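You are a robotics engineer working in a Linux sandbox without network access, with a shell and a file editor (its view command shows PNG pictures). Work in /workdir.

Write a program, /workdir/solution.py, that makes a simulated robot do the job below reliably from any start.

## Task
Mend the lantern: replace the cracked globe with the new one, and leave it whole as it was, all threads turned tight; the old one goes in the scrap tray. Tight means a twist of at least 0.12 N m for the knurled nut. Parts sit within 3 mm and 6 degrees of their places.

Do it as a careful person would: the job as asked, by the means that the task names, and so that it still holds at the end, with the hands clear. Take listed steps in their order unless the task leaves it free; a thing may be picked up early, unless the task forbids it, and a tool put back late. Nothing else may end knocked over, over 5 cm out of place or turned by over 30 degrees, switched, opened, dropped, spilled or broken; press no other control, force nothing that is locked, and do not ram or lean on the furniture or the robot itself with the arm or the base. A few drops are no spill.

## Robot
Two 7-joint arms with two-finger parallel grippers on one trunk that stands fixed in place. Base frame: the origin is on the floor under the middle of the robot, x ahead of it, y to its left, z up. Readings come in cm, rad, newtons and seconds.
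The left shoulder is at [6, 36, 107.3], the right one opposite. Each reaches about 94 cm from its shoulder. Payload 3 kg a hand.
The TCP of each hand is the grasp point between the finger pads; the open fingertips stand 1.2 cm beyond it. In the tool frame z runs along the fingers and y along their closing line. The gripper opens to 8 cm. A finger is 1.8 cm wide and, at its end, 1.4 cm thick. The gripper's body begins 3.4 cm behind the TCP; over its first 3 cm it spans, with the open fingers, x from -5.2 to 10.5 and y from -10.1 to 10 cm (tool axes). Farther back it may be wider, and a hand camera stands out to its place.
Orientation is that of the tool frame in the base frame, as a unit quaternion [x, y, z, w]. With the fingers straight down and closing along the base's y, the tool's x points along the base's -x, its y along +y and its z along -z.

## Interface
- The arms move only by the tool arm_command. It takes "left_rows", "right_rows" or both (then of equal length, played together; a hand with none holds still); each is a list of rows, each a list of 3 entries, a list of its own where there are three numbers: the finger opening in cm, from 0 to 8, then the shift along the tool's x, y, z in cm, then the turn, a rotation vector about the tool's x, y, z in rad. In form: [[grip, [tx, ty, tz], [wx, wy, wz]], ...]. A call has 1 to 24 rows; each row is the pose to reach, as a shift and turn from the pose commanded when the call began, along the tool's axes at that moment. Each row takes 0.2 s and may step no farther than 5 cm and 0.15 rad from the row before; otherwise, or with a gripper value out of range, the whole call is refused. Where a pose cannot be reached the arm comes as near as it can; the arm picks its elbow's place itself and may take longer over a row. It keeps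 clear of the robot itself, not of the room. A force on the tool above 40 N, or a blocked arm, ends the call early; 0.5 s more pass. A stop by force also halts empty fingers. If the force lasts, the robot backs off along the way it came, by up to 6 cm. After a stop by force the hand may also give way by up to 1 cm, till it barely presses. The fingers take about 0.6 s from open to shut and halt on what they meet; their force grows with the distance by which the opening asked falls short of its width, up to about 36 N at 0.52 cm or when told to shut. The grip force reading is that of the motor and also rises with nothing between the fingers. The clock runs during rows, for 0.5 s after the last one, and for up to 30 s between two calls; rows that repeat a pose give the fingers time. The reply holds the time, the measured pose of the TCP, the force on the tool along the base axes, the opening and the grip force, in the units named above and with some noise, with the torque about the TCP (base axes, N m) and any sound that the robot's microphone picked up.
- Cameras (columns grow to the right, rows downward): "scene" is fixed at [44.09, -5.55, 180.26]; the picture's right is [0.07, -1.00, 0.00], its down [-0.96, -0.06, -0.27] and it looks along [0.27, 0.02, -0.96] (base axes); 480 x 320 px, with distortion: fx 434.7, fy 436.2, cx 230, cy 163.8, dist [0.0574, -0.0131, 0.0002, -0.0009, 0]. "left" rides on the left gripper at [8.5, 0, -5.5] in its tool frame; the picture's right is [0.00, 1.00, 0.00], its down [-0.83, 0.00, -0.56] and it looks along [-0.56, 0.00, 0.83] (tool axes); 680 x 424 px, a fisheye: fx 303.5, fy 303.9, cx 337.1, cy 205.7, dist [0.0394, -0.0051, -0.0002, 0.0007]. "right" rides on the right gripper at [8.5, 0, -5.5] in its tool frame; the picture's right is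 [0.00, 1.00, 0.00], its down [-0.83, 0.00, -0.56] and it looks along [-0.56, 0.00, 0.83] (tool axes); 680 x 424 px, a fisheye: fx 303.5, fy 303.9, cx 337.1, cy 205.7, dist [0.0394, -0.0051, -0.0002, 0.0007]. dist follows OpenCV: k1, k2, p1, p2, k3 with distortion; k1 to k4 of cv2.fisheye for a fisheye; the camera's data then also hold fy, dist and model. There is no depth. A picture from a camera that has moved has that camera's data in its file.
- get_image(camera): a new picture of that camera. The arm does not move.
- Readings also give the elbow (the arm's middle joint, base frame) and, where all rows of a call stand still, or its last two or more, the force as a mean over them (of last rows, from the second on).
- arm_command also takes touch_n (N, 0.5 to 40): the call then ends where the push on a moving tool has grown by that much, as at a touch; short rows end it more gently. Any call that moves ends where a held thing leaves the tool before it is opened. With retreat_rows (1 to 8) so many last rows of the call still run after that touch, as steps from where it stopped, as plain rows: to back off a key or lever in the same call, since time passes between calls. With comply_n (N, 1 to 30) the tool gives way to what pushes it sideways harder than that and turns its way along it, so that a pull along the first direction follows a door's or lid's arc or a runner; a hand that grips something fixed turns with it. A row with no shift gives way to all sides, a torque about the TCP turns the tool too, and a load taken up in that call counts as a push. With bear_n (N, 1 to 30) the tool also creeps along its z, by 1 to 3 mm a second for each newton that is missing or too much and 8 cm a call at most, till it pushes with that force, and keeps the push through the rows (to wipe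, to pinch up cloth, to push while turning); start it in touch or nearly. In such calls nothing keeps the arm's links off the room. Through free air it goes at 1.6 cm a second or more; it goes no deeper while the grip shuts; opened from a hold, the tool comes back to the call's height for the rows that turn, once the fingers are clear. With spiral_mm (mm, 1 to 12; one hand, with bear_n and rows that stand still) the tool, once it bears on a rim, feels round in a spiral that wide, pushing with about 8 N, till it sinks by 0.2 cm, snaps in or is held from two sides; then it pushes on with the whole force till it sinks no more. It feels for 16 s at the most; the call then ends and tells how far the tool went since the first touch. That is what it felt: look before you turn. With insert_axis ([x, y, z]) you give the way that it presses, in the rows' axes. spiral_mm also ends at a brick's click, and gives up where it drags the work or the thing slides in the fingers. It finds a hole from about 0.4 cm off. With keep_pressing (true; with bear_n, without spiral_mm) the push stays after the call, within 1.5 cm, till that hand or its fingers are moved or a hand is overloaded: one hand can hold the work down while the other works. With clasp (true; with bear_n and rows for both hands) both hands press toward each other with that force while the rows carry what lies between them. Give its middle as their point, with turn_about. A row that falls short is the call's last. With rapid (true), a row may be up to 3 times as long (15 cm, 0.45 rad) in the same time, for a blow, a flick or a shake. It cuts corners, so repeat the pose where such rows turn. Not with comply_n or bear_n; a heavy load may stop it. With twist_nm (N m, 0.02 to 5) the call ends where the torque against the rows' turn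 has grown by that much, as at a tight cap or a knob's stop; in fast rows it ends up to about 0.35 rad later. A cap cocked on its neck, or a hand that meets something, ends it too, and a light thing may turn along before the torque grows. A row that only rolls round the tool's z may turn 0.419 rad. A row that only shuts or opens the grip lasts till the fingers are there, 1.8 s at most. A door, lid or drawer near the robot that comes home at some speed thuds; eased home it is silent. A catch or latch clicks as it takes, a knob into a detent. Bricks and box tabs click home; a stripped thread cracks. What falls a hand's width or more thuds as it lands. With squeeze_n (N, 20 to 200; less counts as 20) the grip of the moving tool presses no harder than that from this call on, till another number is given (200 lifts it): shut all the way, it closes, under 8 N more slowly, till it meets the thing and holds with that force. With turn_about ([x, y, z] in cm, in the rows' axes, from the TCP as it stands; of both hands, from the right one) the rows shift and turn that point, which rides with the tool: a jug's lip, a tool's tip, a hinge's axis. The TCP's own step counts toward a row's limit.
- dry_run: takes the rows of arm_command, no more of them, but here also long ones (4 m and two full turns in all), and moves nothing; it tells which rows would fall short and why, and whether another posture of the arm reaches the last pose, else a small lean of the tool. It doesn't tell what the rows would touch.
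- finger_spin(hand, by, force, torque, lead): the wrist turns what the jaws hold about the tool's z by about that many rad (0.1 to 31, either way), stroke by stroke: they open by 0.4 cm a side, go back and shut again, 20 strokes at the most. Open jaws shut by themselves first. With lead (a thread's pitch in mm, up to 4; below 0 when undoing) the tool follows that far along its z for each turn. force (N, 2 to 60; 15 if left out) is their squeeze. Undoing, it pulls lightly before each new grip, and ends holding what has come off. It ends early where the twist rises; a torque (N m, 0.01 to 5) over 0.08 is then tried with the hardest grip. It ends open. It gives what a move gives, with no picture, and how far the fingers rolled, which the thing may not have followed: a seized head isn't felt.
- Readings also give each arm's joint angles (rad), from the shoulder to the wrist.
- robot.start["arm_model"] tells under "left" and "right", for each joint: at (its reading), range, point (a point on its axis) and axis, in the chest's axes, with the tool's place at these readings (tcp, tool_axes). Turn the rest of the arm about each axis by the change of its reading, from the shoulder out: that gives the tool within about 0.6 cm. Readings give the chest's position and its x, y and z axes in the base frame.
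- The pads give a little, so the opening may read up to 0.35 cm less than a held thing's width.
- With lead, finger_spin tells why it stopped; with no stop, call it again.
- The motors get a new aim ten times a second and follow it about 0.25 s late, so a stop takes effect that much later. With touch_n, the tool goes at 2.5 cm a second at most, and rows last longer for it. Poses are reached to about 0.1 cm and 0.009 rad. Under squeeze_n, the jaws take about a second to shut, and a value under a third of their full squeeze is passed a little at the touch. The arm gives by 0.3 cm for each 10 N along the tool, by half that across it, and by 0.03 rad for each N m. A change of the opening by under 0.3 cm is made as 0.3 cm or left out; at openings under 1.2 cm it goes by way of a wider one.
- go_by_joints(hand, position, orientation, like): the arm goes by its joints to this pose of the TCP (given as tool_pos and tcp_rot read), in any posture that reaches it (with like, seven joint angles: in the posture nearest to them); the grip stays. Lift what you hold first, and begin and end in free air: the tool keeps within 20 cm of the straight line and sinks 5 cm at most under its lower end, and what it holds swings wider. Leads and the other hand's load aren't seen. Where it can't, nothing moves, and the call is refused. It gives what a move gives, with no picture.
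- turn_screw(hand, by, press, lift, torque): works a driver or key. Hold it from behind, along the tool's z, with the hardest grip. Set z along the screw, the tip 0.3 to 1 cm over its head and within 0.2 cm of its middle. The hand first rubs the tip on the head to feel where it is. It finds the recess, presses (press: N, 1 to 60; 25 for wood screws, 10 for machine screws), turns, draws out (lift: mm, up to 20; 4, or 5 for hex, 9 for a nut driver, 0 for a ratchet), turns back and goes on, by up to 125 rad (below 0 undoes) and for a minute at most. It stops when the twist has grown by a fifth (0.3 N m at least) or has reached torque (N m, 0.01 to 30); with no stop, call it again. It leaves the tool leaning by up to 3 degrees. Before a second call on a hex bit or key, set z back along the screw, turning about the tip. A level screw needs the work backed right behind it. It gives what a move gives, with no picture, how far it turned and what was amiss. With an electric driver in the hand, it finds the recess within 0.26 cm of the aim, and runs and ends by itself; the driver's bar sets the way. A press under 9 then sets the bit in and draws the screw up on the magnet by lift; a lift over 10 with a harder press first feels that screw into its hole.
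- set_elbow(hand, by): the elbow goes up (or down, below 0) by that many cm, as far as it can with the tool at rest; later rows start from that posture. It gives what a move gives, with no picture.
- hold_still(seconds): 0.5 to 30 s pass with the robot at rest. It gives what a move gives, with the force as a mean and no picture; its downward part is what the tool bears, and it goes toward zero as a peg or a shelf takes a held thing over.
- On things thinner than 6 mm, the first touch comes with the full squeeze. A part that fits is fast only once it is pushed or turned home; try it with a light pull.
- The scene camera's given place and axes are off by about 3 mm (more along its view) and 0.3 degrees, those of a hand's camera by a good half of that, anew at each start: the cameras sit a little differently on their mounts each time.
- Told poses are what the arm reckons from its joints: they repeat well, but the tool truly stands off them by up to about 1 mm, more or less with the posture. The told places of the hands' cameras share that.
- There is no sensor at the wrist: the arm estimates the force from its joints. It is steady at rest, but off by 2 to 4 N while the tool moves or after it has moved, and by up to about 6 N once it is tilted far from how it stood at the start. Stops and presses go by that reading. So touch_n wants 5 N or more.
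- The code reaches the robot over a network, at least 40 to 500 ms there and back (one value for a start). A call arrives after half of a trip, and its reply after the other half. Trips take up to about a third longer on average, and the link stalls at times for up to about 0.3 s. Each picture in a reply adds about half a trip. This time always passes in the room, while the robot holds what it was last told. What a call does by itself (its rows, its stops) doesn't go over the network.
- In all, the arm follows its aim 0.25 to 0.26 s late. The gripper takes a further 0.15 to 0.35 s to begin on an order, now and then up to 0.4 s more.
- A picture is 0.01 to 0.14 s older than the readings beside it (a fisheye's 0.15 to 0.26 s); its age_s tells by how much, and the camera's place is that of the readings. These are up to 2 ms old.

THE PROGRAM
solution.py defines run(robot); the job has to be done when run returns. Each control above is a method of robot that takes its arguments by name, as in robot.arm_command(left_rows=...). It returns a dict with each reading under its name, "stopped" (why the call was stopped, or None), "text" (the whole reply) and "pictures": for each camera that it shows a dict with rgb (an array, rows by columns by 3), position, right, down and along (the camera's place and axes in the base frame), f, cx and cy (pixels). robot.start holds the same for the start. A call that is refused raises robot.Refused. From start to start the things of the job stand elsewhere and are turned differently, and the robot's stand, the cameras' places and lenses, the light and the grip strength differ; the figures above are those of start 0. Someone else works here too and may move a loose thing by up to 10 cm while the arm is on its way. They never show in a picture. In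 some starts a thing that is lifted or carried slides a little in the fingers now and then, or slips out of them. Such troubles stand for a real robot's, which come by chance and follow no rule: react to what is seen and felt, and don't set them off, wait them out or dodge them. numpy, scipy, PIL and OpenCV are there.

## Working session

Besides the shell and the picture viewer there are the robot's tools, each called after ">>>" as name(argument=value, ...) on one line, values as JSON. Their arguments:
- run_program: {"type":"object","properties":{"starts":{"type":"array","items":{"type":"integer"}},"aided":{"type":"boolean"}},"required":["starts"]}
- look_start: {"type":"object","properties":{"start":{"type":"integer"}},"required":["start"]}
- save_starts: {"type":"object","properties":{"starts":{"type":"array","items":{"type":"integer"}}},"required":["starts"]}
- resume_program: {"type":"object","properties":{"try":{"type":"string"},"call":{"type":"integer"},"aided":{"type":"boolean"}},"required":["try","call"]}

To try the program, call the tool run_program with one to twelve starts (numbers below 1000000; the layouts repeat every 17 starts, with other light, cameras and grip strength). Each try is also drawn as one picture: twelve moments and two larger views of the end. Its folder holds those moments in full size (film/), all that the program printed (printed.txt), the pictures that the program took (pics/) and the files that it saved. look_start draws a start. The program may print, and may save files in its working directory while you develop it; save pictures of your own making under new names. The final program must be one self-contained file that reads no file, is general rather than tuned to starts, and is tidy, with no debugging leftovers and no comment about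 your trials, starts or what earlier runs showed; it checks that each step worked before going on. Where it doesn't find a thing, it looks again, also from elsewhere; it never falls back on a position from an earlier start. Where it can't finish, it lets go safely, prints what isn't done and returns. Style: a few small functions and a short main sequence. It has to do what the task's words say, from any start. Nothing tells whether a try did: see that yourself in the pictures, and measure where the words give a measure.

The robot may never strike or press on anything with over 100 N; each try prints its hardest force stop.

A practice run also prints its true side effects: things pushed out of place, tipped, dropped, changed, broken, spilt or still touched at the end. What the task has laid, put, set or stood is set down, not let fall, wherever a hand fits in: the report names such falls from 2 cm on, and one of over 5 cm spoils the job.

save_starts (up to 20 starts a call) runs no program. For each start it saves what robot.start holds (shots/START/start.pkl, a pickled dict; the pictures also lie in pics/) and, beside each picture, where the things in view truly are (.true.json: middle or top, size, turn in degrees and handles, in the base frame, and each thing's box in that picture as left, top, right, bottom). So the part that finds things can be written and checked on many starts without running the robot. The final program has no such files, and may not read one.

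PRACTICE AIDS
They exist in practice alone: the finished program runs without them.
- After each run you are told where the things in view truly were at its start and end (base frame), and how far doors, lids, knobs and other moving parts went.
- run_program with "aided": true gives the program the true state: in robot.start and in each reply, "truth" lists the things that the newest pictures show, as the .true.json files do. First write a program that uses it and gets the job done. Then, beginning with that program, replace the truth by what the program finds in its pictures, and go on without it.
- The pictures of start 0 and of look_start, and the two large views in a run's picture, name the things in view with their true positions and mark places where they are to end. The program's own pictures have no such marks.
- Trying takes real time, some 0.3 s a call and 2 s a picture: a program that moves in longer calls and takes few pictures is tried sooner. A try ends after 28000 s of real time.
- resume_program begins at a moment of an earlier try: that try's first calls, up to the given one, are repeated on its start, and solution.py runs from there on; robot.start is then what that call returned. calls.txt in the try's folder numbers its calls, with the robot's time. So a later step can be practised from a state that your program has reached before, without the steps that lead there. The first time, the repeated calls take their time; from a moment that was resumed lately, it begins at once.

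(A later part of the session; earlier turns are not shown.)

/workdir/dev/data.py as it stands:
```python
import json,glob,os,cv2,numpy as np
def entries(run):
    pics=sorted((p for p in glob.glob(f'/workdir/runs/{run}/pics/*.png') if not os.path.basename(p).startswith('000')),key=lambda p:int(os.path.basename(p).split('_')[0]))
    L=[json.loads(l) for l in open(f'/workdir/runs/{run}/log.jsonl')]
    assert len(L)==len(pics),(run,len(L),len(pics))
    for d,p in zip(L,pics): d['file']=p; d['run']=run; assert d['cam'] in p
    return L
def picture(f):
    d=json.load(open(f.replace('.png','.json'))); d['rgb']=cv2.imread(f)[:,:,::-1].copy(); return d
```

```bash
cd /workdir/dev; cat aid2.py; echo ------; cat h.py; echo ------; cat x6.py; echo ------; cat sum.sh; echo -----; cat /tmp/v/u2.py; ls /workdir /workdir/runs | head -120
```

```text
import json, sys, builtins, time, traceback
VERBOSE = ()
NAMES = {'cracked globe': 'cracked globe', 'new globe': 'new globe', 'hood': 'lantern hood', 'nut': 'knurled nut'}
np.set_printoptions(precision=2, suppress=True, linewidth=250)
def print(*a):
    with open('out.txt', 'a') as f: builtins.print(f'{P.n}', *a, file=f)
def _where(k=2):
    f, out = sys._getframe(k), []
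    while f:
        if f.f_code.co_name not in ('<lambda>', '<genexpr>', 'call', 'attempt', 'run', '_run', 'look', 'play', 'wrapped') and 'self' in f.f_locals: out.append(f.f_code.co_name)
        f = f.f_back
    return '/'.join(out[::-1])
class Proxy:
    def __init__(s, robot):
        s.r, s.start, s.Refused, s.n, s.T, s.job, s.t, s.force = robot, robot.start, robot.Refused, 0, {}, None, 0, None
        s.eat(robot.start)
    def eat(s, r):
        for t in r.get('truth') or []:
            if 'centre' in t: s.T[t['name']] = t
        s.t = r.get('time', s.t); s.force = r.get('right_force', s.force)
    def __getattr__(s, name):
        def call(**kw):
            r = getattr(s.r, name)(**kw); s.n += 1; s.eat(r)
            if r.get('stopped') and 'as was asked' not in r['stopped']: print('STOP', _where(), r['stopped'][:150])
            snd = [l for l in r['text'].split('\n') if 'sound' in l.lower() or 'heard' in l.lower()]
            if snd: print('SOUND', _where(), snd)
            if VERBOSE and 'right_tool_pos' in r and any(v in _where() for v in VERBOSE): print('  ', _where().split('/', 1)[-1], r['right_tool_pos'], r['right_force'], r['right_torque'][2], r['right_width'], round(r['right_joint angles'][6], 2), bool(r['stopped']), _state())
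            if name == 'go_by_joints': print('by joints', _where(), np.array(kw['position']), s.job.arm.joints, np.array(kw['like']))
            if name == 'finger_spin': print('spin', r.get('fingers rolled'), r['right_tool_pos'], _state())
            if kw.get('spiral_mm'): print('SPIRAL', s.job.arm.pos, r['right_tool_pos'])
            if name == 'get_image' and s.T:
                a = s.job.arm
                with open('log.jsonl', 'a') as f:
                    f.write(json.dumps(dict(n=s.n, cam=kw['camera'], tag=_where(), held=s.job.held and s.job.held.name, pos=a.pos.tolist(), rot=a.rot.as_quat().tolist(), width=a.width, T=s.T)) + '\n')
            return r
        return call
def _state():
    if 'gas lantern' not in P.T: return ''
    L, N = P.T['gas lantern'], P.T['knurled nut']
    return f"L {L['centre']} {L['yaw']} {L['tilt']} N {N['centre']} {(N['yaw'] - L['yaw']) % 360} {N['tilt']}"
def _err(part, pose):
    if not pose: return 'none'
    m = pose.foot + part.height / 2 * pose.up; t = P.T.get(NAMES[part.name])
    return f"{m} tilt {tilt(pose.up):.1f} sup {pose.support:.2f}" + (f" err {m - t['centre']} true tilt {t['tilt']}" if t else '')
def _after(name, f):
    old = getattr(Job, name)
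    def wrapped(self, *a, **k):
        r = old(self, *a, **k); f(self, r, *a); return r
    wrapped.__name__ = name; setattr(Job, name, wrapped)
def _hl(rot):
    y, z = rot.apply([0, 1, 0]), rot.apply(UP); h = np.arctan2(-y[0], y[1])
    return round(np.degrees(h)), round(np.degrees(np.arctan2(z[:2] @ [np.cos(h), np.sin(h)], -z[2])))
_after('track', lambda j, r, p, l: print('track', p.name, _err(p, p.pose)))
_after('in_hand', lambda j, r, *a: print('in_hand', _where(3).split('/')[-1], j.held.name, _err(j.held, j.held.pose), j.hold.foot))
_after('resting_pose', lambda j, r, p, v, m: len(v) == 3 and 'guesses' not in _where(3) and print('resting', p.name, m, '->', _err(p, r), r.up))
_after('guesses', lambda j, r, p, v: print('guesses', p.name, len(v), [(g.foot.round(1).tolist(), round(float(g.support), 2)) for g in r[:4]]))
_after('choose', lambda j, r, pos, rot, *a: print('choose', _where(3).split('/')[-1], pos[r], _hl(rot[r])))
_after('find_lantern', lambda j, r, *a: print('lantern', j.lantern, 'err', j.lantern[:2] - P.T['gas lantern']['centre'][:2] if 'gas lantern' in P.T else ''))
_after('survey', lambda j, r: print('survey', j.lantern, j.arm.mount, j.tray[0], _state()))
_after('comes_free', lambda j, r, t: print('free', r, round(t, 2), 'rel %.2f' % ((FITS[-1][1] - FITS[-2][1])[2] - (FITS[-1][0].foot - FITS[-2][0].foot)[2]), FITS[-1][1] - FITS[-2][1], _state()))
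FITS = []; _fit = fit
def fit(*a, **k):
    r = _fit(*a, **k); FITS.append((r, P.job.arm.pos)); return r
_after('pressed_roll', lambda j, r, a: print('pressed', a, _state()))
_after('sits_right', lambda j, r, p: r is not None and p.pose and j.on_lantern(p) and print('sits', p.name, r, p.pose.foot - j.seat(p), _err(p, p.pose)))
_after('insert', lambda j, r, p: print('inserted', p.name, j.arm.pos - (j.seat(p) - j.arm.rot.apply(j.hold.foot))))
def _elbow(j, r, pos, rot):
    want = j.arm.solve(pos[None], rot)[2][0, 3]
    d = np.linalg.norm(j.arm.forward(j.arm.joints[None])[2][0, 3] - want)
    if d > 10: print('elbow off', _where(3), round(d), j.arm.joints)
_after('travel', _elbow)
_after('let_go', lambda j, r, p: print(f'let_go [{P.t:.0f}]', p.name))
_init = Job.__init__
def _new_init(job, robot):
    _init(job, robot); robot.job = job
Job.__init__ = _new_init
_run = run
def run(robot):
    global P
    P = Proxy(robot); t = time.process_time()
    try: _run(P)
    except Exception: print('CRASH', traceback.format_exc())
    print('END', P.t, 'cpu', round(time.process_time() - t), {n[:12]: (t['centre'], t.get('yaw'), t.get('tilt')) for n, t in P.T.items()})
------
import sys,re,time; sys.path.insert(0,'/workdir/dev')
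from data import *
exec(''.join(open(f'/workdir/dev/src/{f}.py').read() for f in ('1_see','2_move','3_job')))
np.set_printoptions(precision=2,suppress=True,linewidth=200)
TN={'cracked globe':'cracked globe','new globe':'new globe','hood':'lantern hood','nut':'knurled nut'}
def bench(run):
    E=entries(run); p=picture(f'/workdir/runs/{run}/pics/000_right.png')
    wood=np.nanmedian(View(p).colours(at_height(GRID[40:90,70:200],74.3)),axis=(0,1))
    l=[x for x in open(f'/workdir/runs/{run}/out.txt') if ' survey [' in x][0]
    a=[np.array(x.split(),float) for x in re.findall(r'\[([-0-9. e]*)\]',l)[:3]]
    b=Bench(); b.lantern=a[0]; b.table=a[0][2]; b.tray=(a[2],np.eye(3))
    mk=lambda e:View(picture(e['file']),wood,a[1])
    S=[e for e in E if e['tag'].startswith('survey')]
    b.top,b.bare,b.bulky=map_table([mk(e) for e in S],b.table); b.bulky&=apart(GRID,b.lantern)>8
    return b,E,mk
------


def _drops(job, part, count, rng):
    arm = job.arm
    def drop(part):
        job.fetch(part)
        spots = job.free_spots(arm)[0]; spot = spots[np.argmin(apart(spots, np.array([70, -35, 0])) + rng.uniform(0, 8, len(spots)))]
        rot = tool_axes(rng.choice([-20, 0, 20]), part.lean + rng.choice([0, -15, 15]))
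        job.travel(at_height(spot, job.table + CLEAR), rot)
        job.go(at_height(spot, job.table + rng.uniform(9, 20)), rot)
        arm.grip(8); job.held = None; part.pose = None
        P.hold_still(seconds=2)
    for k in range(count):
        if not job.attempt(drop, part): return
        n = P.n
        ok = job.attempt(job.fetch, part)
        print('DROPTEST', part.name, k, ok, P.n - n, 'calls')
        if not ok: return
    job.attempt(job.park, part)

def _run(robot):
    job = Job(robot); arm = job.arm
    rng = np.random.default_rng(int(arm.pos[0] * 100))
    job.survey(); job.locate(job.new)
    job.attempt(job.park, job.nut)
    _drops(job, job.nut, 6, rng)
    _drops(job, job.new, 3, rng)
    job.withdraw()
------
#!/bin/bash
# sum.sh NNN
cd /workdir/runs
for d in $(ls -d $1_start* | sort -t t -k3 -n); do echo "== $d"; grep -E '^[0-9]+ (sits|inserted|[a-z_<>]+:|SPIRAL|SOUND|Not|The|by joints|elbow|CRASH|END)|STOP' $d/out.txt | grep -v 'twist at the wrist' | sed -e 's/ \[[-0-9. ]*\] tilt/ tilt/' -e 's/ true tilt.*//' -e "s/{'.*//" | cut -c1-${2:-150} | head -${3:-30}; done
-----
exec(open('/workdir/dev/h.py').read())
def test(run,name,lo,hi):
    b,E,mk=bench(run); part=[p for p in b.parts if p.name==name][0]
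    O=[e for e in E if lo<=e['n']<=hi and e['tag'].endswith('overviews')][:6]; V=[mk(e) for e in O]; T=O[-1]['T']; c=np.array(T[TN[name]]['centre'])
    for p in b.parts:
        if p is not part: p.pose=Fit(np.array(T[TN[p.name]]['centre'])-(p.height/2+74-b.table)*UP,UP)
    print(run,name,c,T[TN[name]]['tilt'])
    for k in range(2,len(V)+1):
        t=time.time(); G=b.guesses(part,V[:k])
        print(k,'%.1fs'%(time.time()-t),*['(d%.1f %.2f t%d)'%(apart(part.middle(r),c),r.support,tilt(r.up)) for r in G[:6]])
    C=[e for e in E if lo<=e['n']<=hi and e['tag'].endswith('close_views')]
    for k in range(0,len(C)-2,3):
        e=C[k]; aim=np.array(e['pos'])+(7+2.5*part.radius)*Rot.from_quat(e['rot']).apply(UP)
        r=b.resting_pose(part,[mk(x) for x in C[k:k+3]],aim); print('  close',e['n'],'aim d%.1f -> d%.1f %.2f t%d'%(apart(aim,c),apart(part.middle(r),c),r.support,tilt(r.up)))
if __name__=='__main__':
    test('024_start0','new globe',495,530)
    test('024_start0','new globe',572,622)
    test('024_start8','new globe',680,744)
    test('024_start8','new globe',16,31)
/workdir:
dev
pics
runs
shots
solution.py
start0

/workdir/runs:
002_start0
003_start0
004_start0
005_start0
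006_start0
007_start0
008_start1
009_start1
009_start2
010_start12
011_start12
011_start3
011_start5
012_start0
012_start1
012_start10
012_start11
012_start13
012_start14
012_start2
012_start4
012_start6
012_start7
012_start8
012_start9
013_start1
013_start27
013_start8
014_start25
015_start1
016_start1
017_start1
018_start1
019_start0
019_start12
019_start2
019_start3
019_start6
019_start8
020_start0
020_start12
020_start3
020_start4
020_start5
020_start6
020_start7
020_start9
021_start7
022_start12
022_start9
023_start12
023_start9
024_start0
024_start11
024_start6
024_start8
025_start7
026_start0
026_start11
026_start12
026_start8
```

```bash
cd /workdir/runs; cut -c1-230 026_start12/out.txt | head -150
```

```text
15 survey [ 78.04 -24.06  73.85] [ 0.02 -0.26 -0.08] [78.   12.   73.85] L [78.0, -24.0, 84.2] -90.0 0 N [78.0, -24.0, 94.7] 0.0 0
19 lantern [ 78.02 -24.04  73.85] err [ 0.02 -0.04]
19 guesses new globe 2 [([89.1, -13.3, 73.8], 0.38), ([95.1, -13.8, 76.6], 0.21)]
19 choose close_views [83.78 -8.76 89.72] (-40, 30)
22 choose close_views [ 85.57 -13.89  91.12] (10, 15)
26 choose close_views [83.78 -8.76 89.72] (-40, 30)
30 resting new globe [ 89.14 -13.26  77.59] -> [ 88.85 -13.4   77.65] tilt 0.0 sup 0.44 err [ 0.15 -0.1  -0.05] true tilt 0 [0. 0. 1.]
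30 choose grasp [ 78.02 -24.04  95.1 ] (0, 0)
33 track nut [ 78.04 -24.01  94.49] tilt 0.0 sup 0.84 err [ 0.04 -0.01 -0.21] true tilt 0
35 track nut [ 78.09 -24.04  94.49] tilt 0.0 sup 0.91 err [ 0.09 -0.04 -0.21] true tilt 0
37 track nut [ 78.17 -24.06  94.51] tilt 0.0 sup 0.82 err [ 0.17 -0.06 -0.19] true tilt 0
40 pressed -0.8 L [78.0, -24.0, 84.2] -90.0 0 N [78.0, -24.0, 94.7] 29.0 0
47 free False -2.84 rel -0.11 [0.   0.01 0.  ] L [78.2, -23.9, 84.3] -90.0 1 N [78.4, -23.9, 94.8] 192.0 1
57 free False -5.09 rel -0.01 [0.05 0.05 0.02] L [78.1, -24.1, 84.2] -89.0 0 N [78.2, -24.0, 94.9] 120.0 0
67 free False -5.12 rel 0.00 [0. 0. 0.] L [78.1, -24.1, 84.2] -88.0 0 N [78.2, -24.1, 94.9] 53.0 0
77 free False -5.1 rel -0.02 [-0.01 -0.02  0.01] L [78.2, -24.1, 84.2] -88.0 0 N [78.2, -24.1, 95.0] 346.0 0
87 free False -5.11 rel 0.01 [-0.12  0.04  0.02] L [78.2, -24.1, 84.2] -88.0 0 N [78.2, -24.1, 95.1] 278.0 0
97 free False -5.12 rel -0.03 [-0.05  0.02  0.01] L [78.2, -24.1, 84.2] -88.0 0 N [78.2, -24.1, 95.2] 211.0 0
107 free False -5.1 rel 0.00 [-0.14 -0.01  0.03] L [78.1, -24.0, 84.2] -86.0 0 N [78.1, -24.0, 95.3] 142.0 0
116 free True -5.1 rel 0.37 [ 0.   -0.04  0.4 ] L [78.2, -24.0, 84.2] -86.0 0 N [78.2, -24.0, 95.7] 74.0 0
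119 in_hand take nut [ 78.22 -24.08 102.31] tilt 0.6 sup 0.88 err [ 0.02 -0.08 -0.19] true tilt 0 [ 0.04 -0.01  1.56]
119 choose put [ 76.04 -43.98  75.5 ] (10, 0)
123 in_hand put nut [ 75.91 -43.96  79.57] tilt 0.7 sup 0.89 err [-0.09 -0.06 -0.03] true tilt 0 [ 0.06 -0.02  1.49]
127 let_go [234] nut
128 track nut [ 76.   -43.97  74.92] tilt 0.0 sup 0.84 err [-0.1  -0.07 -0.08] true tilt 0
128 choose grasp [ 76.   -43.97  75.52] (0, 0)
132 track nut [ 76.04 -44.01  74.93] tilt 0.0 sup 0.83 err [-0.06 -0.11 -0.07] true tilt 0
134 track nut [ 76.   -44.01  74.97] tilt 0.0 sup 0.81 err [-0.1  -0.11 -0.03] true tilt 0
136 track nut [ 75.96 -44.01  74.97] tilt 0.0 sup 0.91 err [-0.14 -0.11 -0.03] true tilt 0
140 STOP fetch/take/rise/move stopped in row 6 (right hand): the held thing left the tool; the commanded pose is now the measured one
140 drop: the nut slipped out of the fingers
142 let_go [261] nut
147 lantern [ 78.36 -23.92  73.85] err [0.16 0.08]
147 guesses nut 2 [([76.5, -43.5, 74.6], 0.49), ([76.5, -43.5, 74.6], 0.49), ([76.5, -43.5, 74.6], 0.49), ([76.5, -43.5, 74.6], 0.49)]
147 choose close_views [ 73.74 -42.6   84.73] (0, 15)
150 choose close_views [ 76.78 -45.15  84.73] (100, 15)
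154 choose close_views [ 76.33 -42.6   85.07] (-80, 0)
159 resting nut [ 76.33 -42.6   75.07] -> [ 76.17 -42.6   75.16] tilt 90.0 sup 0.58 err [-0.03 -0.1  -0.14] true tilt 90 [0.09 1.   0.  ]
159 choose grasp [ 76.22 -42.    75.5 ] (85, -15)
164 track nut [ 76.14 -42.65  75.16] tilt 90.0 sup 0.81 err [-0.06 -0.15 -0.14] true tilt 90
166 track nut [ 76.17 -42.67  75.19] tilt 90.0 sup 0.80 err [-0.03 -0.17 -0.11] true tilt 90
168 track nut [ 76.15 -42.68  75.23] tilt 90.0 sup 0.82 err [-0.05 -0.18 -0.07] true tilt 90
173 in_hand take nut [ 76.16 -42.65 102.63] tilt 90.1 sup 0.83 err [-0.04 -0.15  0.03] true tilt 90 [ 1.61 -0.01  0.69]
173 choose put [ 71.09 -43.48  75.87] (150, 30)
176 in_hand put nut [ 71.43 -43.87  79.66] tilt 45.9 sup 0.80 err [ 0.13 -0.17 -0.14] true tilt 45 [1.66 0.02 0.64]
180 let_go [366] nut
187 lantern [ 78.15 -24.05  73.84] err [-0.05 -0.05]
187 guesses nut 2 [([72.0, -44.0, 74.5], 0.67), ([72.0, -44.0, 74.5], 0.67), ([72.0, -44.0, 74.5], 0.67), ([72.0, -44.0, 74.5], 0.67)]
187 choose close_views [ 68.62 -43.54  84.69] (0, 15)
190 choose close_views [ 71.66 -46.09  84.69] (100, 15)
194 choose close_views [ 70.76 -40.99  84.69] (-80, 15)
199 resting nut [ 71.21 -43.54  75.03] -> [ 71.22 -43.45  75.16] tilt 62.0 sup 0.56 err [ 0.02 -0.05 -0.14] true tilt 50 [-0.68  0.56  0.47]
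199 choose grasp [ 70.81 -43.11  75.5 ] (-39, 15)
203 track nut [ 71.17 -43.46  75.17] tilt 62.0 sup 0.88 err [-0.03 -0.06 -0.13] true tilt 50
205 track nut [ 71.32 -43.58  75.2 ] tilt 62.0 sup 0.75 err [ 0.12 -0.18 -0.1 ] true tilt 50
207 drop: the nut is not where it was
209 let_go [444] nut
214 lantern [ 78.2  -24.04  73.84] err [-0.   -0.04]
214 guesses nut 2 [([72.1, -44.0, 74.5], 0.66), ([72.1, -43.9, 74.5], 0.66), ([72.1, -43.9, 74.5], 0.66), ([72.1, -43.9, 74.5], 0.66)]
214 choose close_views [ 68.65 -43.52  84.69] (0, 15)
217 choose close_views [ 71.68 -46.07  84.69] (100, 15)
221 choose close_views [ 70.78 -40.97  84.69] (-80, 15)
226 resting nut [ 71.23 -43.52  75.03] -> [ 71.2  -43.41  75.18] tilt 62.0 sup 0.56 err [ 0.   -0.01 -0.12] true tilt 50 [-0.69  0.55  0.47]
226 choose grasp [ 70.79 -43.09  75.5 ] (-38, 15)
230 track nut [ 71.25 -43.52  75.19] tilt 62.0 sup 0.85 err [ 0.05 -0.12 -0.11] true tilt 50
232 track nut [ 71.27 -43.56  75.22] tilt 62.0 sup 0.83 err [ 0.07 -0.16 -0.08] true tilt 50
234 drop: the nut is not where it was
236 let_go [516] nut
241 lantern [ 78.16 -24.06  73.83] err [-0.04 -0.06]
241 guesses nut 2 [([72.0, -44.0, 74.5], 0.65), ([72.0, -44.0, 74.5], 0.65), ([72.0, -44.0, 74.5], 0.65), ([72.0, -44.0, 74.5], 0.65)]
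241 choose close_views [ 68.61 -43.53  84.69] (0, 15)
244 choose close_views [ 71.65 -46.08  84.69] (100, 15)
247 elbow off fetch/take/locate/close_views 11 [-0.82  0.85  0.73  1.66 -0.36  0.93 -1.75]
248 choose close_views [ 70.75 -40.98  84.69] (-80, 15)
253 resting nut [ 71.2  -43.53  75.03] -> [ 71.2  -43.45  75.12] tilt 62.0 sup 0.55 err [-0.   -0.05 -0.18] true tilt 50 [-0.68  0.56  0.47]
253 choose grasp [ 70.79 -43.11  75.5 ] (-40, 15)
257 track nut [ 71.25 -43.57  75.14] tilt 62.0 sup 0.83 err [ 0.05 -0.17 -0.16] true tilt 50
259 drop: the nut is not where it was
261 let_go [586] nut
266 lantern [ 78.2  -24.06  73.83] err [ 0.   -0.06]
266 guesses nut 2 [([72.1, -43.9, 74.6], 0.67), ([72.1, -43.9, 74.6], 0.67), ([72.1, -43.9, 74.6], 0.67), ([72.1, -43.9, 74.6], 0.67)]
266 choose close_views [ 68.67 -43.55  84.75] (0, 15)
269 choose close_views [ 71.71 -46.1   84.75] (100, 15)
272 elbow off fetch/take/locate/close_views 14 [-0.9   0.92  0.85  1.64 -0.49  0.97 -1.69]
273 choose close_views [ 70.81 -41.    84.75] (-80, 15)
278 resting nut [ 71.26 -43.55  75.09] -> [ 71.21 -43.47  75.15] tilt 62.0 sup 0.56 err [ 0.01 -0.07 -0.15] true tilt 50 [-0.68  0.57  0.47]
278 choose grasp [ 70.8  -43.13  75.5 ] (-40, 15)
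281 elbow off fetch/take/grasp 10 [-0.54  0.61  0.45  1.99 -0.86  0.5   1.26]
282 track nut [ 71.22 -43.49  75.16] tilt 62.0 sup 0.86 err [ 0.02 -0.09 -0.14] true tilt 50
284 drop: the nut is not where it was
286 let_go [654] nut
291 lantern [ 78.15 -24.04  73.83] err [-0.05 -0.04]
291 guesses nut 2 [([72.0, -43.9, 74.6], 0.66), ([72.0, -43.9, 74.6], 0.66), ([72.0, -43.9, 74.6], 0.66)]
291 choose close_views [ 68.61 -43.47  84.75] (0, 15)
294 choose close_views [ 71.65 -46.01  84.75] (100, 15)
297 elbow off fetch/take/locate/close_views 15 [-0.95  0.97  0.92  1.64 -0.58  1.   -1.63]
298 choose close_views [ 70.75 -40.92  84.75] (-80, 15)
302 elbow off fetch/take/locate/close_views 10 [-0.49  0.67  0.51  1.81 -0.81  0.83  1.9 ]
303 resting nut [ 71.2  -43.47  75.09] -> [ 71.23 -43.45  75.16] tilt 62.0 sup 0.56 err [ 0.03 -0.05 -0.14] true tilt 50 [-0.68  0.56  0.47]
303 choose grasp [ 70.82 -43.11  75.5 ] (-40, 15)
306 elbow off fetch/take/grasp 12 [-0.61  0.64  0.53  1.98 -0.93  0.54  1.29]
307 track nut [ 71.19 -43.51  75.17] tilt 62.0 sup 0.87 err [-0.01 -0.11 -0.13] true tilt 50
309 drop: the nut is not where it was
311 let_go [723] nut
311 drop: there is no free way for the hand
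313 let_go [727] new globe
318 lantern [ 78.18 -24.06  73.83] err [-0.02 -0.06]
318 guesses new globe 2 [([95.5, -13.9, 76.6], 0.25), ([95.5, -13.8, 76.6], 0.25), ([94.4, -31.3, 73.9], 0.2)]
318 choose close_views [ 85.7  -10.06  88.75] (-30, 30)
321 choose close_views [ 85.7  -10.06  88.75] (-30, 30)
325 choose close_views [ 85.7  -10.06  88.75] (-30, 30)
329 resting new globe [ 91.76 -13.56  76.63] -> [ 88.97 -13.51  77.61] tilt 0.0 sup 0.44 err [ 0.27 -0.21 -0.09] true tilt 0 [0. 0. 1.]
329 drop: there is no free way for the hand
331 let_go [768] new globe
336 lantern [ 78.17 -24.06  73.82] err [-0.03 -0.06]
336 guesses new globe 2 [([89.2, -13.4, 73.8], 0.34), ([93.6, -13.2, 76.7], 0.22)]
336 choose close_views [83.85 -8.93 89.72] (-40, 30)
339 choose close_views [ 85.65 -14.06  91.12] (10, 15)
343 choose close_views [83.85 -8.93 89.72] (-40, 30)
347 resting new globe [ 89.22 -13.43  77.6 ] -> [ 88.86 -13.45  77.64] tilt 0.0 sup 0.42 err [ 0.16 -0.15 -0.06] true tilt 0 [0. 0. 1.]
347 drop: there is no free way for the hand
349 let_go [809] new globe
354 lantern [ 78.18 -24.08  73.82] err [-0.02 -0.08]
354 guesses new globe 2 [([91.8, -81.4, 76.7], 0.22), ([94.1, -13.4, 76.6], 0.22)]
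354 choose close_views [ 81.21 -80.    88.81] (-10, 30)
357 choose close_views [ 83.6  -75.85  88.81] (-50, 30)
361 choose close_views [ 81.1  -81.22  88.81] (0, 30)
365 resting new globe [ 88.1  -81.22  76.68] -> [ 85.49 -82.54  76.65] tilt 90.0 sup 0.09 err [ -3.21 -69.24  -1.05] true tilt 0 [-1.  0.  0.]
365 choose close_views [84.94 -9.12 88.77] (-40, 30)
369 choose close_views [84.94 -9.12 88.77] (-40, 30)
373 choose close_views [ 86.74 -14.25  90.17] (10, 15)
377 resting new globe [ 90.31 -13.62  76.65] -> [ 88.84 -13.37  77.64] tilt 0.0 sup 0.43 err [ 0.14 -0.07 -0.06] true tilt 0 [0. 0. 1.]
377 drop: there is no free way for the hand
379 let_go [889] new globe
383 lantern [ 78.2  -24.09  73.81] err [ 0.   -0.09]
383 guesses new globe 2 [([93.7, -13.3, 76.7], 0.25), ([93.8, -13.4, 76.6], 0.24)]
383 choose close_views [84.61 -8.94 88.79] (-40, 30)
386 choose close_views [ 86.4  -14.07  90.19] (10, 15)
390 choose close_views [84.61 -8.94 88.79] (-40, 30)
394 resting new globe [ 89.97 -13.44  76.67] -> [ 88.86 -13.38  77.66] tilt 0.0 sup 0.43 err [ 0.16 -0.08 -0.04] true tilt 0 [0. 0. 1.]
394 drop: there is no free way for the hand
396 let_go [931] new globe
401 lantern [ 78.14 -24.02  73.81] err [-0.06 -0.02]
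401 guesses new globe 2 [([89.1, -13.5, 73.8], 0.34)]
401 choose close_views [83.78 -8.99 89.71] (-40, 30)
404 choose close_views [ 85.57 -14.12  91.11] (10, 15)
408 choose close_views [83.78 -8.99 89.71] (-40, 30)
412 resting new globe [ 89.14 -13.49  77.59] -> [ 88.84 -13.42  77.64] tilt 0.0 sup 0.44 err [ 0.14 -0.12 -0.06] true tilt 0 [0. 0. 1.]
412 drop: there is no free way for the hand
414 let_go [973] new globe
```

```bash
cd /workdir/runs; cut -c1-200 026_start8/out.txt | grep -v choose | head -200; cat ../dev/data.py
```

```text
15 survey [ 73.02 -24.09  73.86] [0.13 0.02 0.09] [73.   12.   73.86] L [73.0, -24.0, 84.2] -90.0 0 N [73.0, -24.0, 94.7] 0.0 0
19 lantern [ 72.89 -24.19  73.86] err [-0.11 -0.19]
19 guesses new globe 2 [([101.2, -31.2, 76.7], 0.21)]
30 resting new globe [100.07 -27.6   76.67] -> [101.35 -30.4   76.65] tilt 90.0 sup 0.23 err [ 17.05 -20.1   -1.05] true tilt 0 [-0.28  0.96  0.  ]
33 lantern [ 72.87 -24.18  73.85] err [-0.13 -0.18]
33 guesses new globe 3 [([84.3, -10.5, 73.8], 0.48), ([84.1, -35.2, 76.7], 0.27), ([101.2, -31.2, 76.7], 0.21)]
44 resting new globe [ 84.31 -10.49  77.6 ] -> [ 84.42 -10.46  77.69] tilt 0.0 sup 0.44 err [ 0.12 -0.16 -0.01] true tilt 0 [0. 0. 1.]
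47 track nut [ 73.08 -24.09  94.49] tilt 0.0 sup 0.79 err [ 0.08 -0.09 -0.21] true tilt 0
49 track nut [ 73.07 -24.11  94.5 ] tilt 0.0 sup 0.87 err [ 0.07 -0.11 -0.2 ] true tilt 0
51 track nut [ 73.13 -24.07  94.51] tilt 0.0 sup 0.82 err [ 0.13 -0.07 -0.19] true tilt 0
54 pressed -0.8 L [73.0, -24.0, 84.2] -90.0 0 N [73.0, -24.0, 94.7] 30.0 0
61 free False -2.94 rel -0.08 [-0.04 -0.04 -0.01] L [73.1, -24.0, 84.3] -90.0 1 N [73.2, -23.9, 94.8] 199.0 1
71 free False -5.06 rel 0.02 [-0.01 -0.01  0.01] L [73.1, -24.0, 84.2] -90.0 0 N [73.1, -24.0, 94.8] 128.0 0
81 free False -5.08 rel 0.01 [ 0.   -0.03  0.  ] L [73.1, -24.0, 84.2] -89.0 0 N [73.1, -24.0, 94.9] 58.0 0
91 free False -5.08 rel 0.03 [-0.01  0.03  0.01] L [73.1, -24.0, 84.2] -89.0 0 N [73.1, -24.0, 95.0] 349.0 0
101 free False -5.08 rel 0.01 [-0.01 -0.01  0.  ] L [73.1, -24.1, 84.2] -89.0 0 N [73.1, -24.1, 95.1] 281.0 0
111 free False -5.09 rel 0.05 [-0.07  0.    0.05] L [73.1, -24.1, 84.2] -89.0 0 N [73.1, -24.1, 95.2] 213.0 0
121 free False -5.07 rel -0.01 [-0.06 -0.01  0.01] L [73.1, -24.1, 84.2] -89.0 0 N [73.1, -24.1, 95.2] 143.0 0
130 free True -5.08 rel 0.37 [-0.04  0.01  0.36] L [73.1, -24.1, 84.2] -89.0 0 N [73.1, -24.0, 95.7] 73.0 0
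133 in_hand take nut [ 73.09 -24.11 102.38] tilt 1.4 sup 0.81 err [ 0.09 -0.11 -0.12] true tilt 0 [-0.09  0.02  1.52]
137 in_hand put nut [ 76.01 -44.01  79.47] tilt 0.8 sup 0.90 err [ 0.01 -0.11 -0.13] true tilt 0 [-0.05  0.04  1.59]
141 let_go [265] nut
142 track nut [ 75.99 -44.09  74.92] tilt 0.0 sup 0.84 err [-0.11 -0.09 -0.08] true tilt 0
146 track nut [ 75.97 -44.08  74.94] tilt 0.0 sup 0.87 err [-0.13 -0.08 -0.06] true tilt 0
148 track nut [ 76.01 -44.07  74.97] tilt 0.0 sup 0.83 err [-0.09 -0.07 -0.03] true tilt 0
150 track nut [ 75.97 -44.05  74.99] tilt 0.0 sup 0.90 err [-0.13 -0.05 -0.01] true tilt 0
155 in_hand take nut [ 75.98 -43.96 102.13] tilt 0.9 sup 0.79 err [-0.02 -0.06 -0.17] true tilt 0 [-0.1   0.04  1.69]
158 SOUND grip ['heard: thud']
164 lantern [ 73.02 -24.24  73.85] err [-0.08 -0.14]
164 guesses nut 2 [([60.4, -45.7, 76.0], 0.85), ([60.4, -45.7, 76.0], 0.85), ([60.4, -45.7, 76.0], 0.85), ([60.4, -45.7, 76.0], 0.85)]
176 resting nut [ 60.44 -45.66  74.93] -> [ 60.48 -45.46  74.99] tilt 180.0 sup 0.78 err [-0.02 -0.06 -0.01] true tilt 180 [ 0.  0. -1.]
180 track nut [ 60.32 -45.48  75.01] tilt 180.0 sup 0.67 err [-0.18 -0.08  0.01] true tilt 180
182 fetch: the nut is not where it was
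184 let_go [367] nut
190 lantern [ 73.23 -24.2   73.85] err [ 0.13 -0.1 ]
190 guesses nut 2 [([56.6, -38.3, 76.0], 0.85)]
202 resting nut [ 56.58 -38.32  74.91] -> [ 56.6  -38.15  74.97] tilt 180.0 sup 0.76 err [ 0.   -0.05 -0.03] true tilt 180 [ 0.  0. -1.]
207 track nut [ 56.45 -38.12  74.99] tilt 180.0 sup 0.58 err [-0.15 -0.02 -0.01] true tilt 180
209 track nut [ 56.5  -38.11  75.01] tilt 180.0 sup 0.55 err [-0.1  -0.01  0.01] true tilt 180
211 track nut [ 56.56 -38.13  75.05] tilt 180.0 sup 0.62 err [-0.04 -0.03  0.05] true tilt 180
216 in_hand take nut [ 56.62 -38.14 102.68] tilt 179.9 sup 0.87 err [-0.08 -0.04  0.18] true tilt 180 [ 0.6   0.02 -0.57]
220 in_hand put nut [ 66.96 -43.79  79.83] tilt 103.7 sup 0.84 err [ 0.16 -0.19 -0.07] true tilt 105 [ 0.62  0.03 -0.46]
224 let_go [473] nut
230 lantern [ 73.06 -24.2   73.84] err [-0.04 -0.1 ]
230 guesses nut 2 [([67.9, -45.4, 74.6], 0.64), ([67.8, -45.4, 74.7], 0.64), ([67.9, -45.4, 74.6], 0.64), ([67.9, -45.4, 74.6], 0.64)]
242 resting nut [ 66.98 -45.11  75.14] -> [ 66.92 -45.04  75.04] tilt 0.0 sup 0.70 err [ 0.02 -0.14 -0.16] true tilt 90 [0. 0. 1.]
246 track nut [ 66.86 -45.05  75.05] tilt 0.0 sup 0.79 err [-0.04 -0.15 -0.15] true tilt 90
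248 track nut [ 66.92 -45.03  75.07] tilt 0.0 sup 0.67 err [ 0.02 -0.13 -0.13] true tilt 90
250 track nut [ 66.97 -45.02  75.1 ] tilt 0.0 sup 0.63 err [ 0.07 -0.12 -0.1 ] true tilt 90
255 in_hand take nut [ 67.02 -45.1  102.37] tilt 0.8 sup 0.50 err [-0.18 -0.1  -0.03] true tilt 90 [-0.03  0.02  1.54]
255 DROPTEST nut 0 True 96 calls
258 SOUND grip ['heard: thud']
264 lantern [ 73.08 -24.21  73.84] err [-0.02 -0.11]
264 guesses nut 2 [([74.4, -47.8, 74.6], 0.59), ([74.9, -47.1, 74.6], 0.58), ([74.9, -47.1, 74.6], 0.58), ([74.9, -47.1, 74.6], 0.58)]
276 resting nut [ 74.   -46.93  75.07] -> [ 74.13 -46.84  74.98] tilt 180.0 sup 0.76 err [-0.07 -0.14 -0.02] true tilt 180 [ 0.  0. -1.]
280 track nut [ 74.11 -46.62  75.  ] tilt 180.0 sup 0.69 err [-0.09  0.08 -0.  ] true tilt 180
282 track nut [ 74.16 -46.72  75.02] tilt 180.0 sup 0.63 err [-0.04 -0.02  0.02] true tilt 180
284 track nut [ 74.17 -46.74  75.06] tilt 180.0 sup 0.62 err [-0.03 -0.04  0.06] true tilt 180
289 in_hand take nut [ 74.24 -46.86 102.69] tilt 179.7 sup 0.88 err [-0.06  0.04  0.29] true tilt 180 [ 0.62  0.04 -0.64]
294 in_hand put nut [ 67.   -47.77  79.95] tilt 103.6 sup 0.84 err [ 0.1  -0.17 -0.05] true tilt 105 [ 0.58  0.05 -0.54]
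298 let_go [665] nut
304 lantern [ 73.08 -24.2   73.84] err [-0.02 -0.1 ]
304 guesses nut 2 [([68.3, -48.2, 75.0], 0.64), ([68.3, -48.2, 75.0], 0.64), ([68.3, -48.2, 75.0], 0.64), ([68.2, -48.3, 74.6], 0.64)]
316 resting nut [ 67.27 -47.99  75.04] -> [ 67.21 -47.83  75.05] tilt 0.0 sup 0.69 err [ 0.01 -0.13 -0.25] true tilt 90 [0. 0. 1.]
319 elbow off fetch/take/grasp 10 [-0.72  0.65  0.56  1.91 -0.5   0.72  0.13]
320 track nut [ 67.14 -47.84  75.07] tilt 0.0 sup 0.79 err [-0.06 -0.14 -0.23] true tilt 90
322 track nut [ 67.14 -47.84  75.09] tilt 0.0 sup 0.69 err [-0.06 -0.14 -0.21] true tilt 90
324 track nut [ 67.27 -47.82  75.11] tilt 0.0 sup 0.64 err [ 0.07 -0.12 -0.19] true tilt 90
329 in_hand take nut [ 66.98 -47.68 102.36] tilt 1.5 sup 0.48 err [-0.22 -0.08 -0.04] true tilt 90 [0.18 0.02 1.51]
329 DROPTEST nut 1 True 70 calls
332 SOUND grip ['heard: thud']
338 lantern [ 73.09 -24.19  73.83] err [-0.01 -0.09]
338 guesses nut 2 [([77.5, -43.4, 73.8], 0.9), ([77.5, -43.4, 73.8], 0.9), ([77.4, -43.4, 73.8], 0.9)]
344 elbow off fetch/take/locate/close_views 11 [-0.74  1.09  0.82  1.29 -0.52  1.13 -1.71]
350 resting nut [ 77.46 -43.41  74.86] -> [ 77.53 -43.3   74.87] tilt 0.0 sup 0.78 err [ 0.03 -0.1  -0.13] true tilt 0 [0. 0. 1.]
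354 track nut [ 77.42 -43.3   74.88] tilt 0.0 sup 0.83 err [-0.08 -0.1  -0.12] true tilt 0
356 track nut [ 77.44 -43.3   74.91] tilt 0.0 sup 0.82 err [-0.06 -0.1  -0.09] true tilt 0
358 track nut [ 77.45 -43.24  74.93] tilt 0.0 sup 0.91 err [-0.05 -0.04 -0.07] true tilt 0
363 in_hand take nut [ 77.54 -43.22 102.26] tilt 0.3 sup 0.86 err [ 0.04 -0.12 -0.24] true tilt 0 [-0.14  0.05  1.63]
363 DROPTEST nut 2 True 30 calls
366 SOUND grip ['heard: thud']
372 lantern [ 73.17 -24.21  73.83] err [ 0.07 -0.11]
372 guesses nut 2 [([67.8, -44.2, 73.8], 0.86), ([67.8, -44.2, 73.8], 0.86), ([67.8, -44.2, 73.8], 0.86)]
378 elbow off fetch/take/locate/close_views 12 [-0.88  0.77  0.74  1.8  -0.34  0.86 -1.78]
383 elbow off fetch/take/locate/close_views 10 [-0.54  0.59  0.52  1.95 -0.81  0.77  1.92]
384 resting nut [ 67.84 -44.16  74.87] -> [ 68.   -44.01  74.88] tilt 0.0 sup 0.76 err [-0.   -0.11 -0.12] true tilt 0 [0. 0. 1.]
387 elbow off fetch/take/grasp 12 [-0.78  0.71  0.69  1.89 -0.64  0.78  0.27]
388 track nut [ 67.87 -44.02  74.9 ] tilt 0.0 sup 0.83 err [-0.13 -0.12 -0.1 ] true tilt 0
390 track nut [ 67.88 -43.99  74.93] tilt 0.0 sup 0.82 err [-0.12 -0.09 -0.07] true tilt 0
392 track nut [ 67.89 -44.01  74.95] tilt 0.0 sup 0.90 err [-0.11 -0.11 -0.05] true tilt 0
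397 in_hand take nut [ 67.85 -43.99 102.3 ] tilt 1.3 sup 0.73 err [-0.05 -0.09 -0.2 ] true tilt 0 [-0.1   0.03  1.65]
397 DROPTEST nut 3 True 30 calls
406 lantern [ 73.1  -24.12  73.82] err [ 0.   -0.02]
406 guesses nut 2 [([77.1, -44.3, 73.8], 0.9), ([77.1, -44.3, 73.8], 0.9), ([77.1, -44.3, 73.8], 0.9), ([77.1, -44.3, 73.8], 0.9)]
408 elbow off fetch/take/locate/close_views 11 [-0.69  0.75  0.59  1.81 -0.71  0.5   0.33]
412 elbow off fetch/take/locate/close_views 13 [-0.82  1.15  0.95  1.3  -0.66  1.16 -1.65]
418 resting nut [ 77.08 -44.28  74.87] -> [ 77.13 -44.26  74.88] tilt 0.0 sup 0.78 err [-0.07 -0.06 -0.12] true tilt 0 [0. 0. 1.]
421 elbow off fetch/take/grasp 11 [-0.63  0.96  0.69  1.45 -0.67  0.98  0.23]
422 track nut [ 77.03 -44.3   74.9 ] tilt 0.0 sup 0.87 err [-0.17 -0.1  -0.1 ] true tilt 0
424 track nut [ 77.05 -44.25  74.93] tilt 0.0 sup 0.81 err [-0.15 -0.05 -0.07] true tilt 0
426 track nut [ 77.11 -44.24  74.96] tilt 0.0 sup 0.89 err [-0.09 -0.04 -0.04] true tilt 0
431 in_hand take nut [ 77.12 -44.16 102.14] tilt 1.2 sup 0.78 err [ 0.02 -0.06 -0.16] true tilt 0 [-0.09  0.03  1.74]
431 DROPTEST nut 4 True 30 calls
434 SOUND grip ['heard: thud']
440 lantern [ 73.06 -24.17  73.82] err [-0.04 -0.07]
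440 guesses nut 2 [([84.3, -57.3, 75.1], 0.68), ([83.5, -56.8, 76.0], 0.67), ([83.5, -56.8, 76.0], 0.67), ([84.2, -57.4, 74.6], 0.66)]
452 resting nut [ 83.25 -57.41  75.07] -> [ 83.23 -57.34  75.14] tilt 90.0 sup 0.57 err [ 0.03 -0.14 -0.16] true tilt 90 [-0.99 -0.17  0.  ]
456 fetch: the nut is not where it was
458 let_go [1068] nut
463 lantern [ 73.05 -24.2   73.82] err [-0.05 -0.1 ]
463 guesses nut 2 [([84.3, -57.4, 75.1], 0.67), ([84.3, -57.4, 75.1], 0.67), ([84.3, -57.4, 75.1], 0.67), ([84.3, -57.4, 75.1], 0.67)]
475 resting nut [ 83.21 -57.47  75.06] -> [ 83.2  -57.36  75.07] tilt 0.0 sup 0.68 err [-0.   -0.16 -0.23] true tilt 90 [0. 0. 1.]
479 track nut [ 83.14 -57.36  75.08] tilt 0.0 sup 0.68 err [-0.06 -0.16 -0.22] true tilt 90
481 track nut [ 83.32 -57.29  75.11] tilt 0.0 sup 0.63 err [ 0.12 -0.09 -0.19] true tilt 90
483 track nut [ 83.15 -57.31  75.09] tilt 0.0 sup 0.57 err [-0.05 -0.11 -0.21] true tilt 90
488 in_hand take nut [ 83.48 -57.29 102.29] tilt 0.3 sup 0.58 err [ 0.18 -0.09 -0.31] true tilt 90 [0.07 0.01 1.7 ]
491 in_hand put nut [ 76.22 -55.85  79.37] tilt 0.6 sup 0.56 err [ 0.42 -0.05 -0.43] true tilt 91 [-0.17 -0.    1.81]
495 let_go [1168] nut
496 track nut [ 75.65 -56.12  74.92] tilt 0.0 sup 0.67 err [ 0.05 -0.12 -0.28] true tilt 90
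500 track nut [ 75.56 -56.15  74.94] tilt 0.0 sup 0.76 err [-0.04 -0.15 -0.26] true tilt 90
502 track nut [ 75.62 -56.11  74.96] tilt 0.0 sup 0.63 err [ 0.02 -0.11 -0.24] true tilt 90
504 track nut [ 75.67 -56.08  74.99] tilt 0.0 sup 0.61 err [ 0.07 -0.08 -0.21] true tilt 90
509 in_hand take nut [ 75.77 -56.05 102.48] tilt 0.5 sup 0.49 err [-0.13 -0.05 -0.12] true tilt 89 [-0.04 -0.01  1.43]
509 DROPTEST nut 5 True 74 calls
512 in_hand put nut [ 75.97 -56.1   79.64] tilt 0.7 sup 0.60 err [-0.23 -0.1  -0.06] true tilt 89 [-0.04  0.02  1.35]
516 let_go [1214] nut
517 track nut [ 76.16 -55.98  74.92] tilt 0.0 sup 0.75 err [-0.04 -0.08 -0.28] true tilt 90
521 track new globe [ 84.58 -10.49  77.69] tilt 0.0 sup 0.46 err [ 0.28 -0.19 -0.01] true tilt 0
523 track new globe [ 84.63 -10.48  77.67] tilt 0.0 sup 0.54 err [ 0.33 -0.18 -0.03] true tilt 0
525 track new globe [ 84.55 -10.44  77.68] tilt 0.0 sup 0.64 err [ 0.25 -0.14 -0.02] true tilt 0
530 in_hand take new globe [ 84.51 -10.33 100.2 ] tilt 0.5 sup 0.64 err [ 0.11 -0.13 -0.  ] true tilt 0 [4.48 0.11 4.56]
533 drop: it found no way there; nothing moved
539 elbow off fetch/take/locate/overviews 14 [-1.36 -0.47  1.62  2.04  0.53  0.96 -0.06]
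541 elbow off fetch/take/locate/overviews 12 [-1.31 -0.41  1.23  2.25  0.5   0.9  -0.28]
542 lantern [ 73.23 -24.18  73.81] err [ 0.13 -0.08]
542 guesses new globe 2 [([81.6, -34.9, 76.6], 0.46), ([81.6, -34.9, 76.6], 0.46), ([100.9, -31.1, 76.7], 0.19)]
546 by joints fetch/take/locate/close_views/travel/relax [ 56.   -36.01 105.86] [-2.37  0.17  2.39  2.25 -0.13  1.02 -0.59] [ 0.   -0.13 -0.    2.25 -0.    1.02 -0.7 ]
559 resting new globe [ 78.13 -36.33  76.6 ] -> [ 78.01 -36.12  76.84] tilt 90.0 sup 0.47 err [ 0.01 -0.12 -0.06] true tilt 90 [-0.93 -0.37  0.  ]
565 track new globe [ 78.19 -36.03  76.84] tilt 90.0 sup 0.76 err [ 0.19 -0.03 -0.06] true tilt 90
567 track new globe [ 78.23 -36.07  76.84] tilt 90.0 sup 0.89 err [ 0.23 -0.07 -0.06] true tilt 90
569 track new globe [ 78.11 -36.14  76.84] tilt 90.0 sup 0.75 err [ 0.11 -0.14 -0.06] true tilt 90
574 in_hand take new globe [ 78.05 -36.13 102.78] tilt 89.7 sup 0.69 err [ 0.05 -0.03 -0.02] true tilt 90 [ 4.52 -0.06  4.69]
574 DROPTEST new globe 0 True 37 calls
584 lantern [ 73.13 -24.31  73.81] err [ 0.03 -0.21]
584 guesses new globe 2 [([72.2, -40.1, 73.8], 0.53), ([101.0, -31.1, 76.7], 0.2)]
596 resting new globe [ 72.24 -40.14  77.59] -> [ 72.22 -39.87  77.68] tilt 0.0 sup 0.45 err [-0.08 -0.17 -0.02] true tilt 180 [0. 0. 1.]
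600 track new globe [ 72.31 -39.79  77.67] tilt 0.0 sup 0.53 err [ 0.01 -0.09 -0.03] true tilt 180
602 track new globe [ 72.34 -39.74  77.64] tilt 0.0 sup 0.56 err [ 0.04 -0.04 -0.06] true tilt 180
604 track new globe [ 72.32 -39.72  77.66] tilt 0.0 sup 0.53 err [ 0.02 -0.02 -0.04] true tilt 180
609 in_hand take new globe [ 72.22 -39.74 100.2 ] tilt 0.3 sup 0.58 err [ 0.02 -0.14  0.  ] true tilt 180 [ 4.52 -0.02  4.55]
609 DROPTEST new globe 1 True 30 calls
618 lantern [ 73.08 -24.19  73.81] err [-0.02 -0.09]
618 guesses new globe 2 [([101.1, -31.1, 76.7], 0.19)]
629 resting new globe [100.1  -27.49  76.67] -> [101.33 -30.34  76.65] tilt 90.0 sup 0.22 err [44.93  9.66 -0.25] true tilt 89 [-0.28  0.96  0.  ]
632 lantern [ 73.08 -24.18  73.8 ] err [-0.02 -0.08]
632 guesses new globe 3 [([87.9, -31.1, 76.7], 0.31), ([101.1, -31.1, 76.7], 0.19)]
646 resting new globe [ 84.43 -32.64  76.66] -> [ 79.88 -31.59  76.67] tilt 90.0 sup 0.03 err [23.48  8.41 -0.23] true tilt 89 [-0.9   0.44  0.  ]
650 lantern [ 73.07 -24.18  73.79] err [-0.03 -0.08]
650 guesses new globe 4 [([87.9, -31.1, 76.7], 0.3), ([101.5, -31.9, 76.7], 0.27), ([101.6, -32.0, 76.7], 0.27), ([90.5, -8.9, 76.7], 0.23)]
661 resting new globe [90.25 -5.13 76.66] -> [94.3  -6.52 76.67] tilt 90.0 sup 0.14 err [37.9  33.48 -0.23] true tilt 89 [-0.29  0.96  0.  ]
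664 lantern [ 73.08 -24.19  73.79] err [-0.02 -0.09]
664 guesses new globe 5 [([60.0, -40.2, 76.6], 0.4), ([101.5, -31.9, 76.7], 0.27), ([101.6, -32.0, 76.7], 0.27), ([90.5, -8.9, 76.7], 0.23)]
676 resting new globe [ 56.27 -40.15  76.64] -> [ 56.34 -40.04  76.84] tilt 90.0 sup 0.48 err [-0.06 -0.04 -0.06] true tilt 89 [-1.    0.01  0.  ]
680 track new globe [ 56.24 -40.12  76.84] tilt 90.0 sup 0.60 err [-0.16 -0.12 -0.06] true tilt 89
682 track new globe [ 56.14 -40.11  76.84] tilt 90.0 sup 0.63 err [-0.26 -0.11 -0.06] true tilt 89
684 track new globe [ 56.09 -40.05  76.88] tilt 90.0 sup 0.66 err [-0.31 -0.05 -0.02] true tilt 89
689 in_hand take new globe [ 56.08 -40.06 102.6 ] tilt 89.3 sup 0.76 err [-0.32 -0.06  0.1 ] true tilt 90 [-6.01 -0.    1.91]
692 in_hand put new globe [ 62.29 -49.    82.99] tilt 29.1 sup 0.76 err [-0.21 -0.2   0.39] true tilt 150 [-5.92 -0.03  1.96]
696 let_go [1655] new globe
701 lantern [ 73.14 -24.15  73.78] err [ 0.04 -0.05]
701 guesses new globe 2 [([64.7, -47.8, 73.8], 0.52), ([101.1, -30.9, 76.7], 0.21)]
713 resting new globe [ 64.7  -47.8   77.59] -> [ 64.67 -47.64  77.69] tilt 0.0 sup 0.53 err [-0.03 -0.14 -0.01] true tilt 180 [0. 0. 1.]
717 track new globe [ 64.73 -47.57  77.68] tilt 0.0 sup 0.61 err [ 0.03 -0.07 -0.02] true tilt 180
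719 track new globe [ 64.83 -47.51  77.65] tilt 0.0 sup 0.56 err [ 0.13 -0.01 -0.05] true tilt 180
721 track new globe [ 64.82 -47.44  77.66] tilt 0.0 sup 0.51 err [ 0.12  0.06 -0.04] true tilt 180
726 in_hand take new globe [ 64.62 -47.56 100.  ] tilt 0.3 sup 0.60 err [ 0.02 -0.06 -0.1 ] true tilt 180 [4.62 0.04 4.62]
726 DROPTEST new globe 2 True 113 calls
729 in_hand put new globe [ 67.91 -44.09  82.09] tilt 0.4 sup 0.56 err [ 0.01 -0.09 -0.01] true tilt 180 [4.68 0.01 4.6 ]
733 let_go [1745] new globe
734 track new globe [ 68.18 -43.85  77.61] tilt 0.0 sup 0.53 err [ 0.08  0.05 -0.19] true tilt 180
736 END 1749.1 cpu 121 {'new globe': ([68.1, -43.9, 77.8], -107.0, 180), 'lantern hood': ([73.2, -24.0, 91.6], -154.0, 0), 'knurled nut': ([76.2, -55.9, 75.2], 98.0, 90), 'cracked glob': ([73.1, -24.0
import json,glob,os,cv2,numpy as np
def entries(run):
    pics=sorted((p for p in glob.glob(f'/workdir/runs/{run}/pics/*.png') if not os.path.basename(p).startswith('000')),key=lambda p:int(os.path.basename(p).split('_')[0]))
    L=[json.loads(l) for l in open(f'/workdir/runs/{run}/log.jsonl')]
    assert len(L)==len(pics),(run,len(L),len(pics))
    for d,p in zip(L,pics): d['file']=p; d['run']=run; assert d['cam'] in p
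    return L
def picture(f):
    d=json.load(open(f.replace('.png','.json'))); d['rgb']=cv2.imread(f)[:,:,::-1].copy(); return d
```

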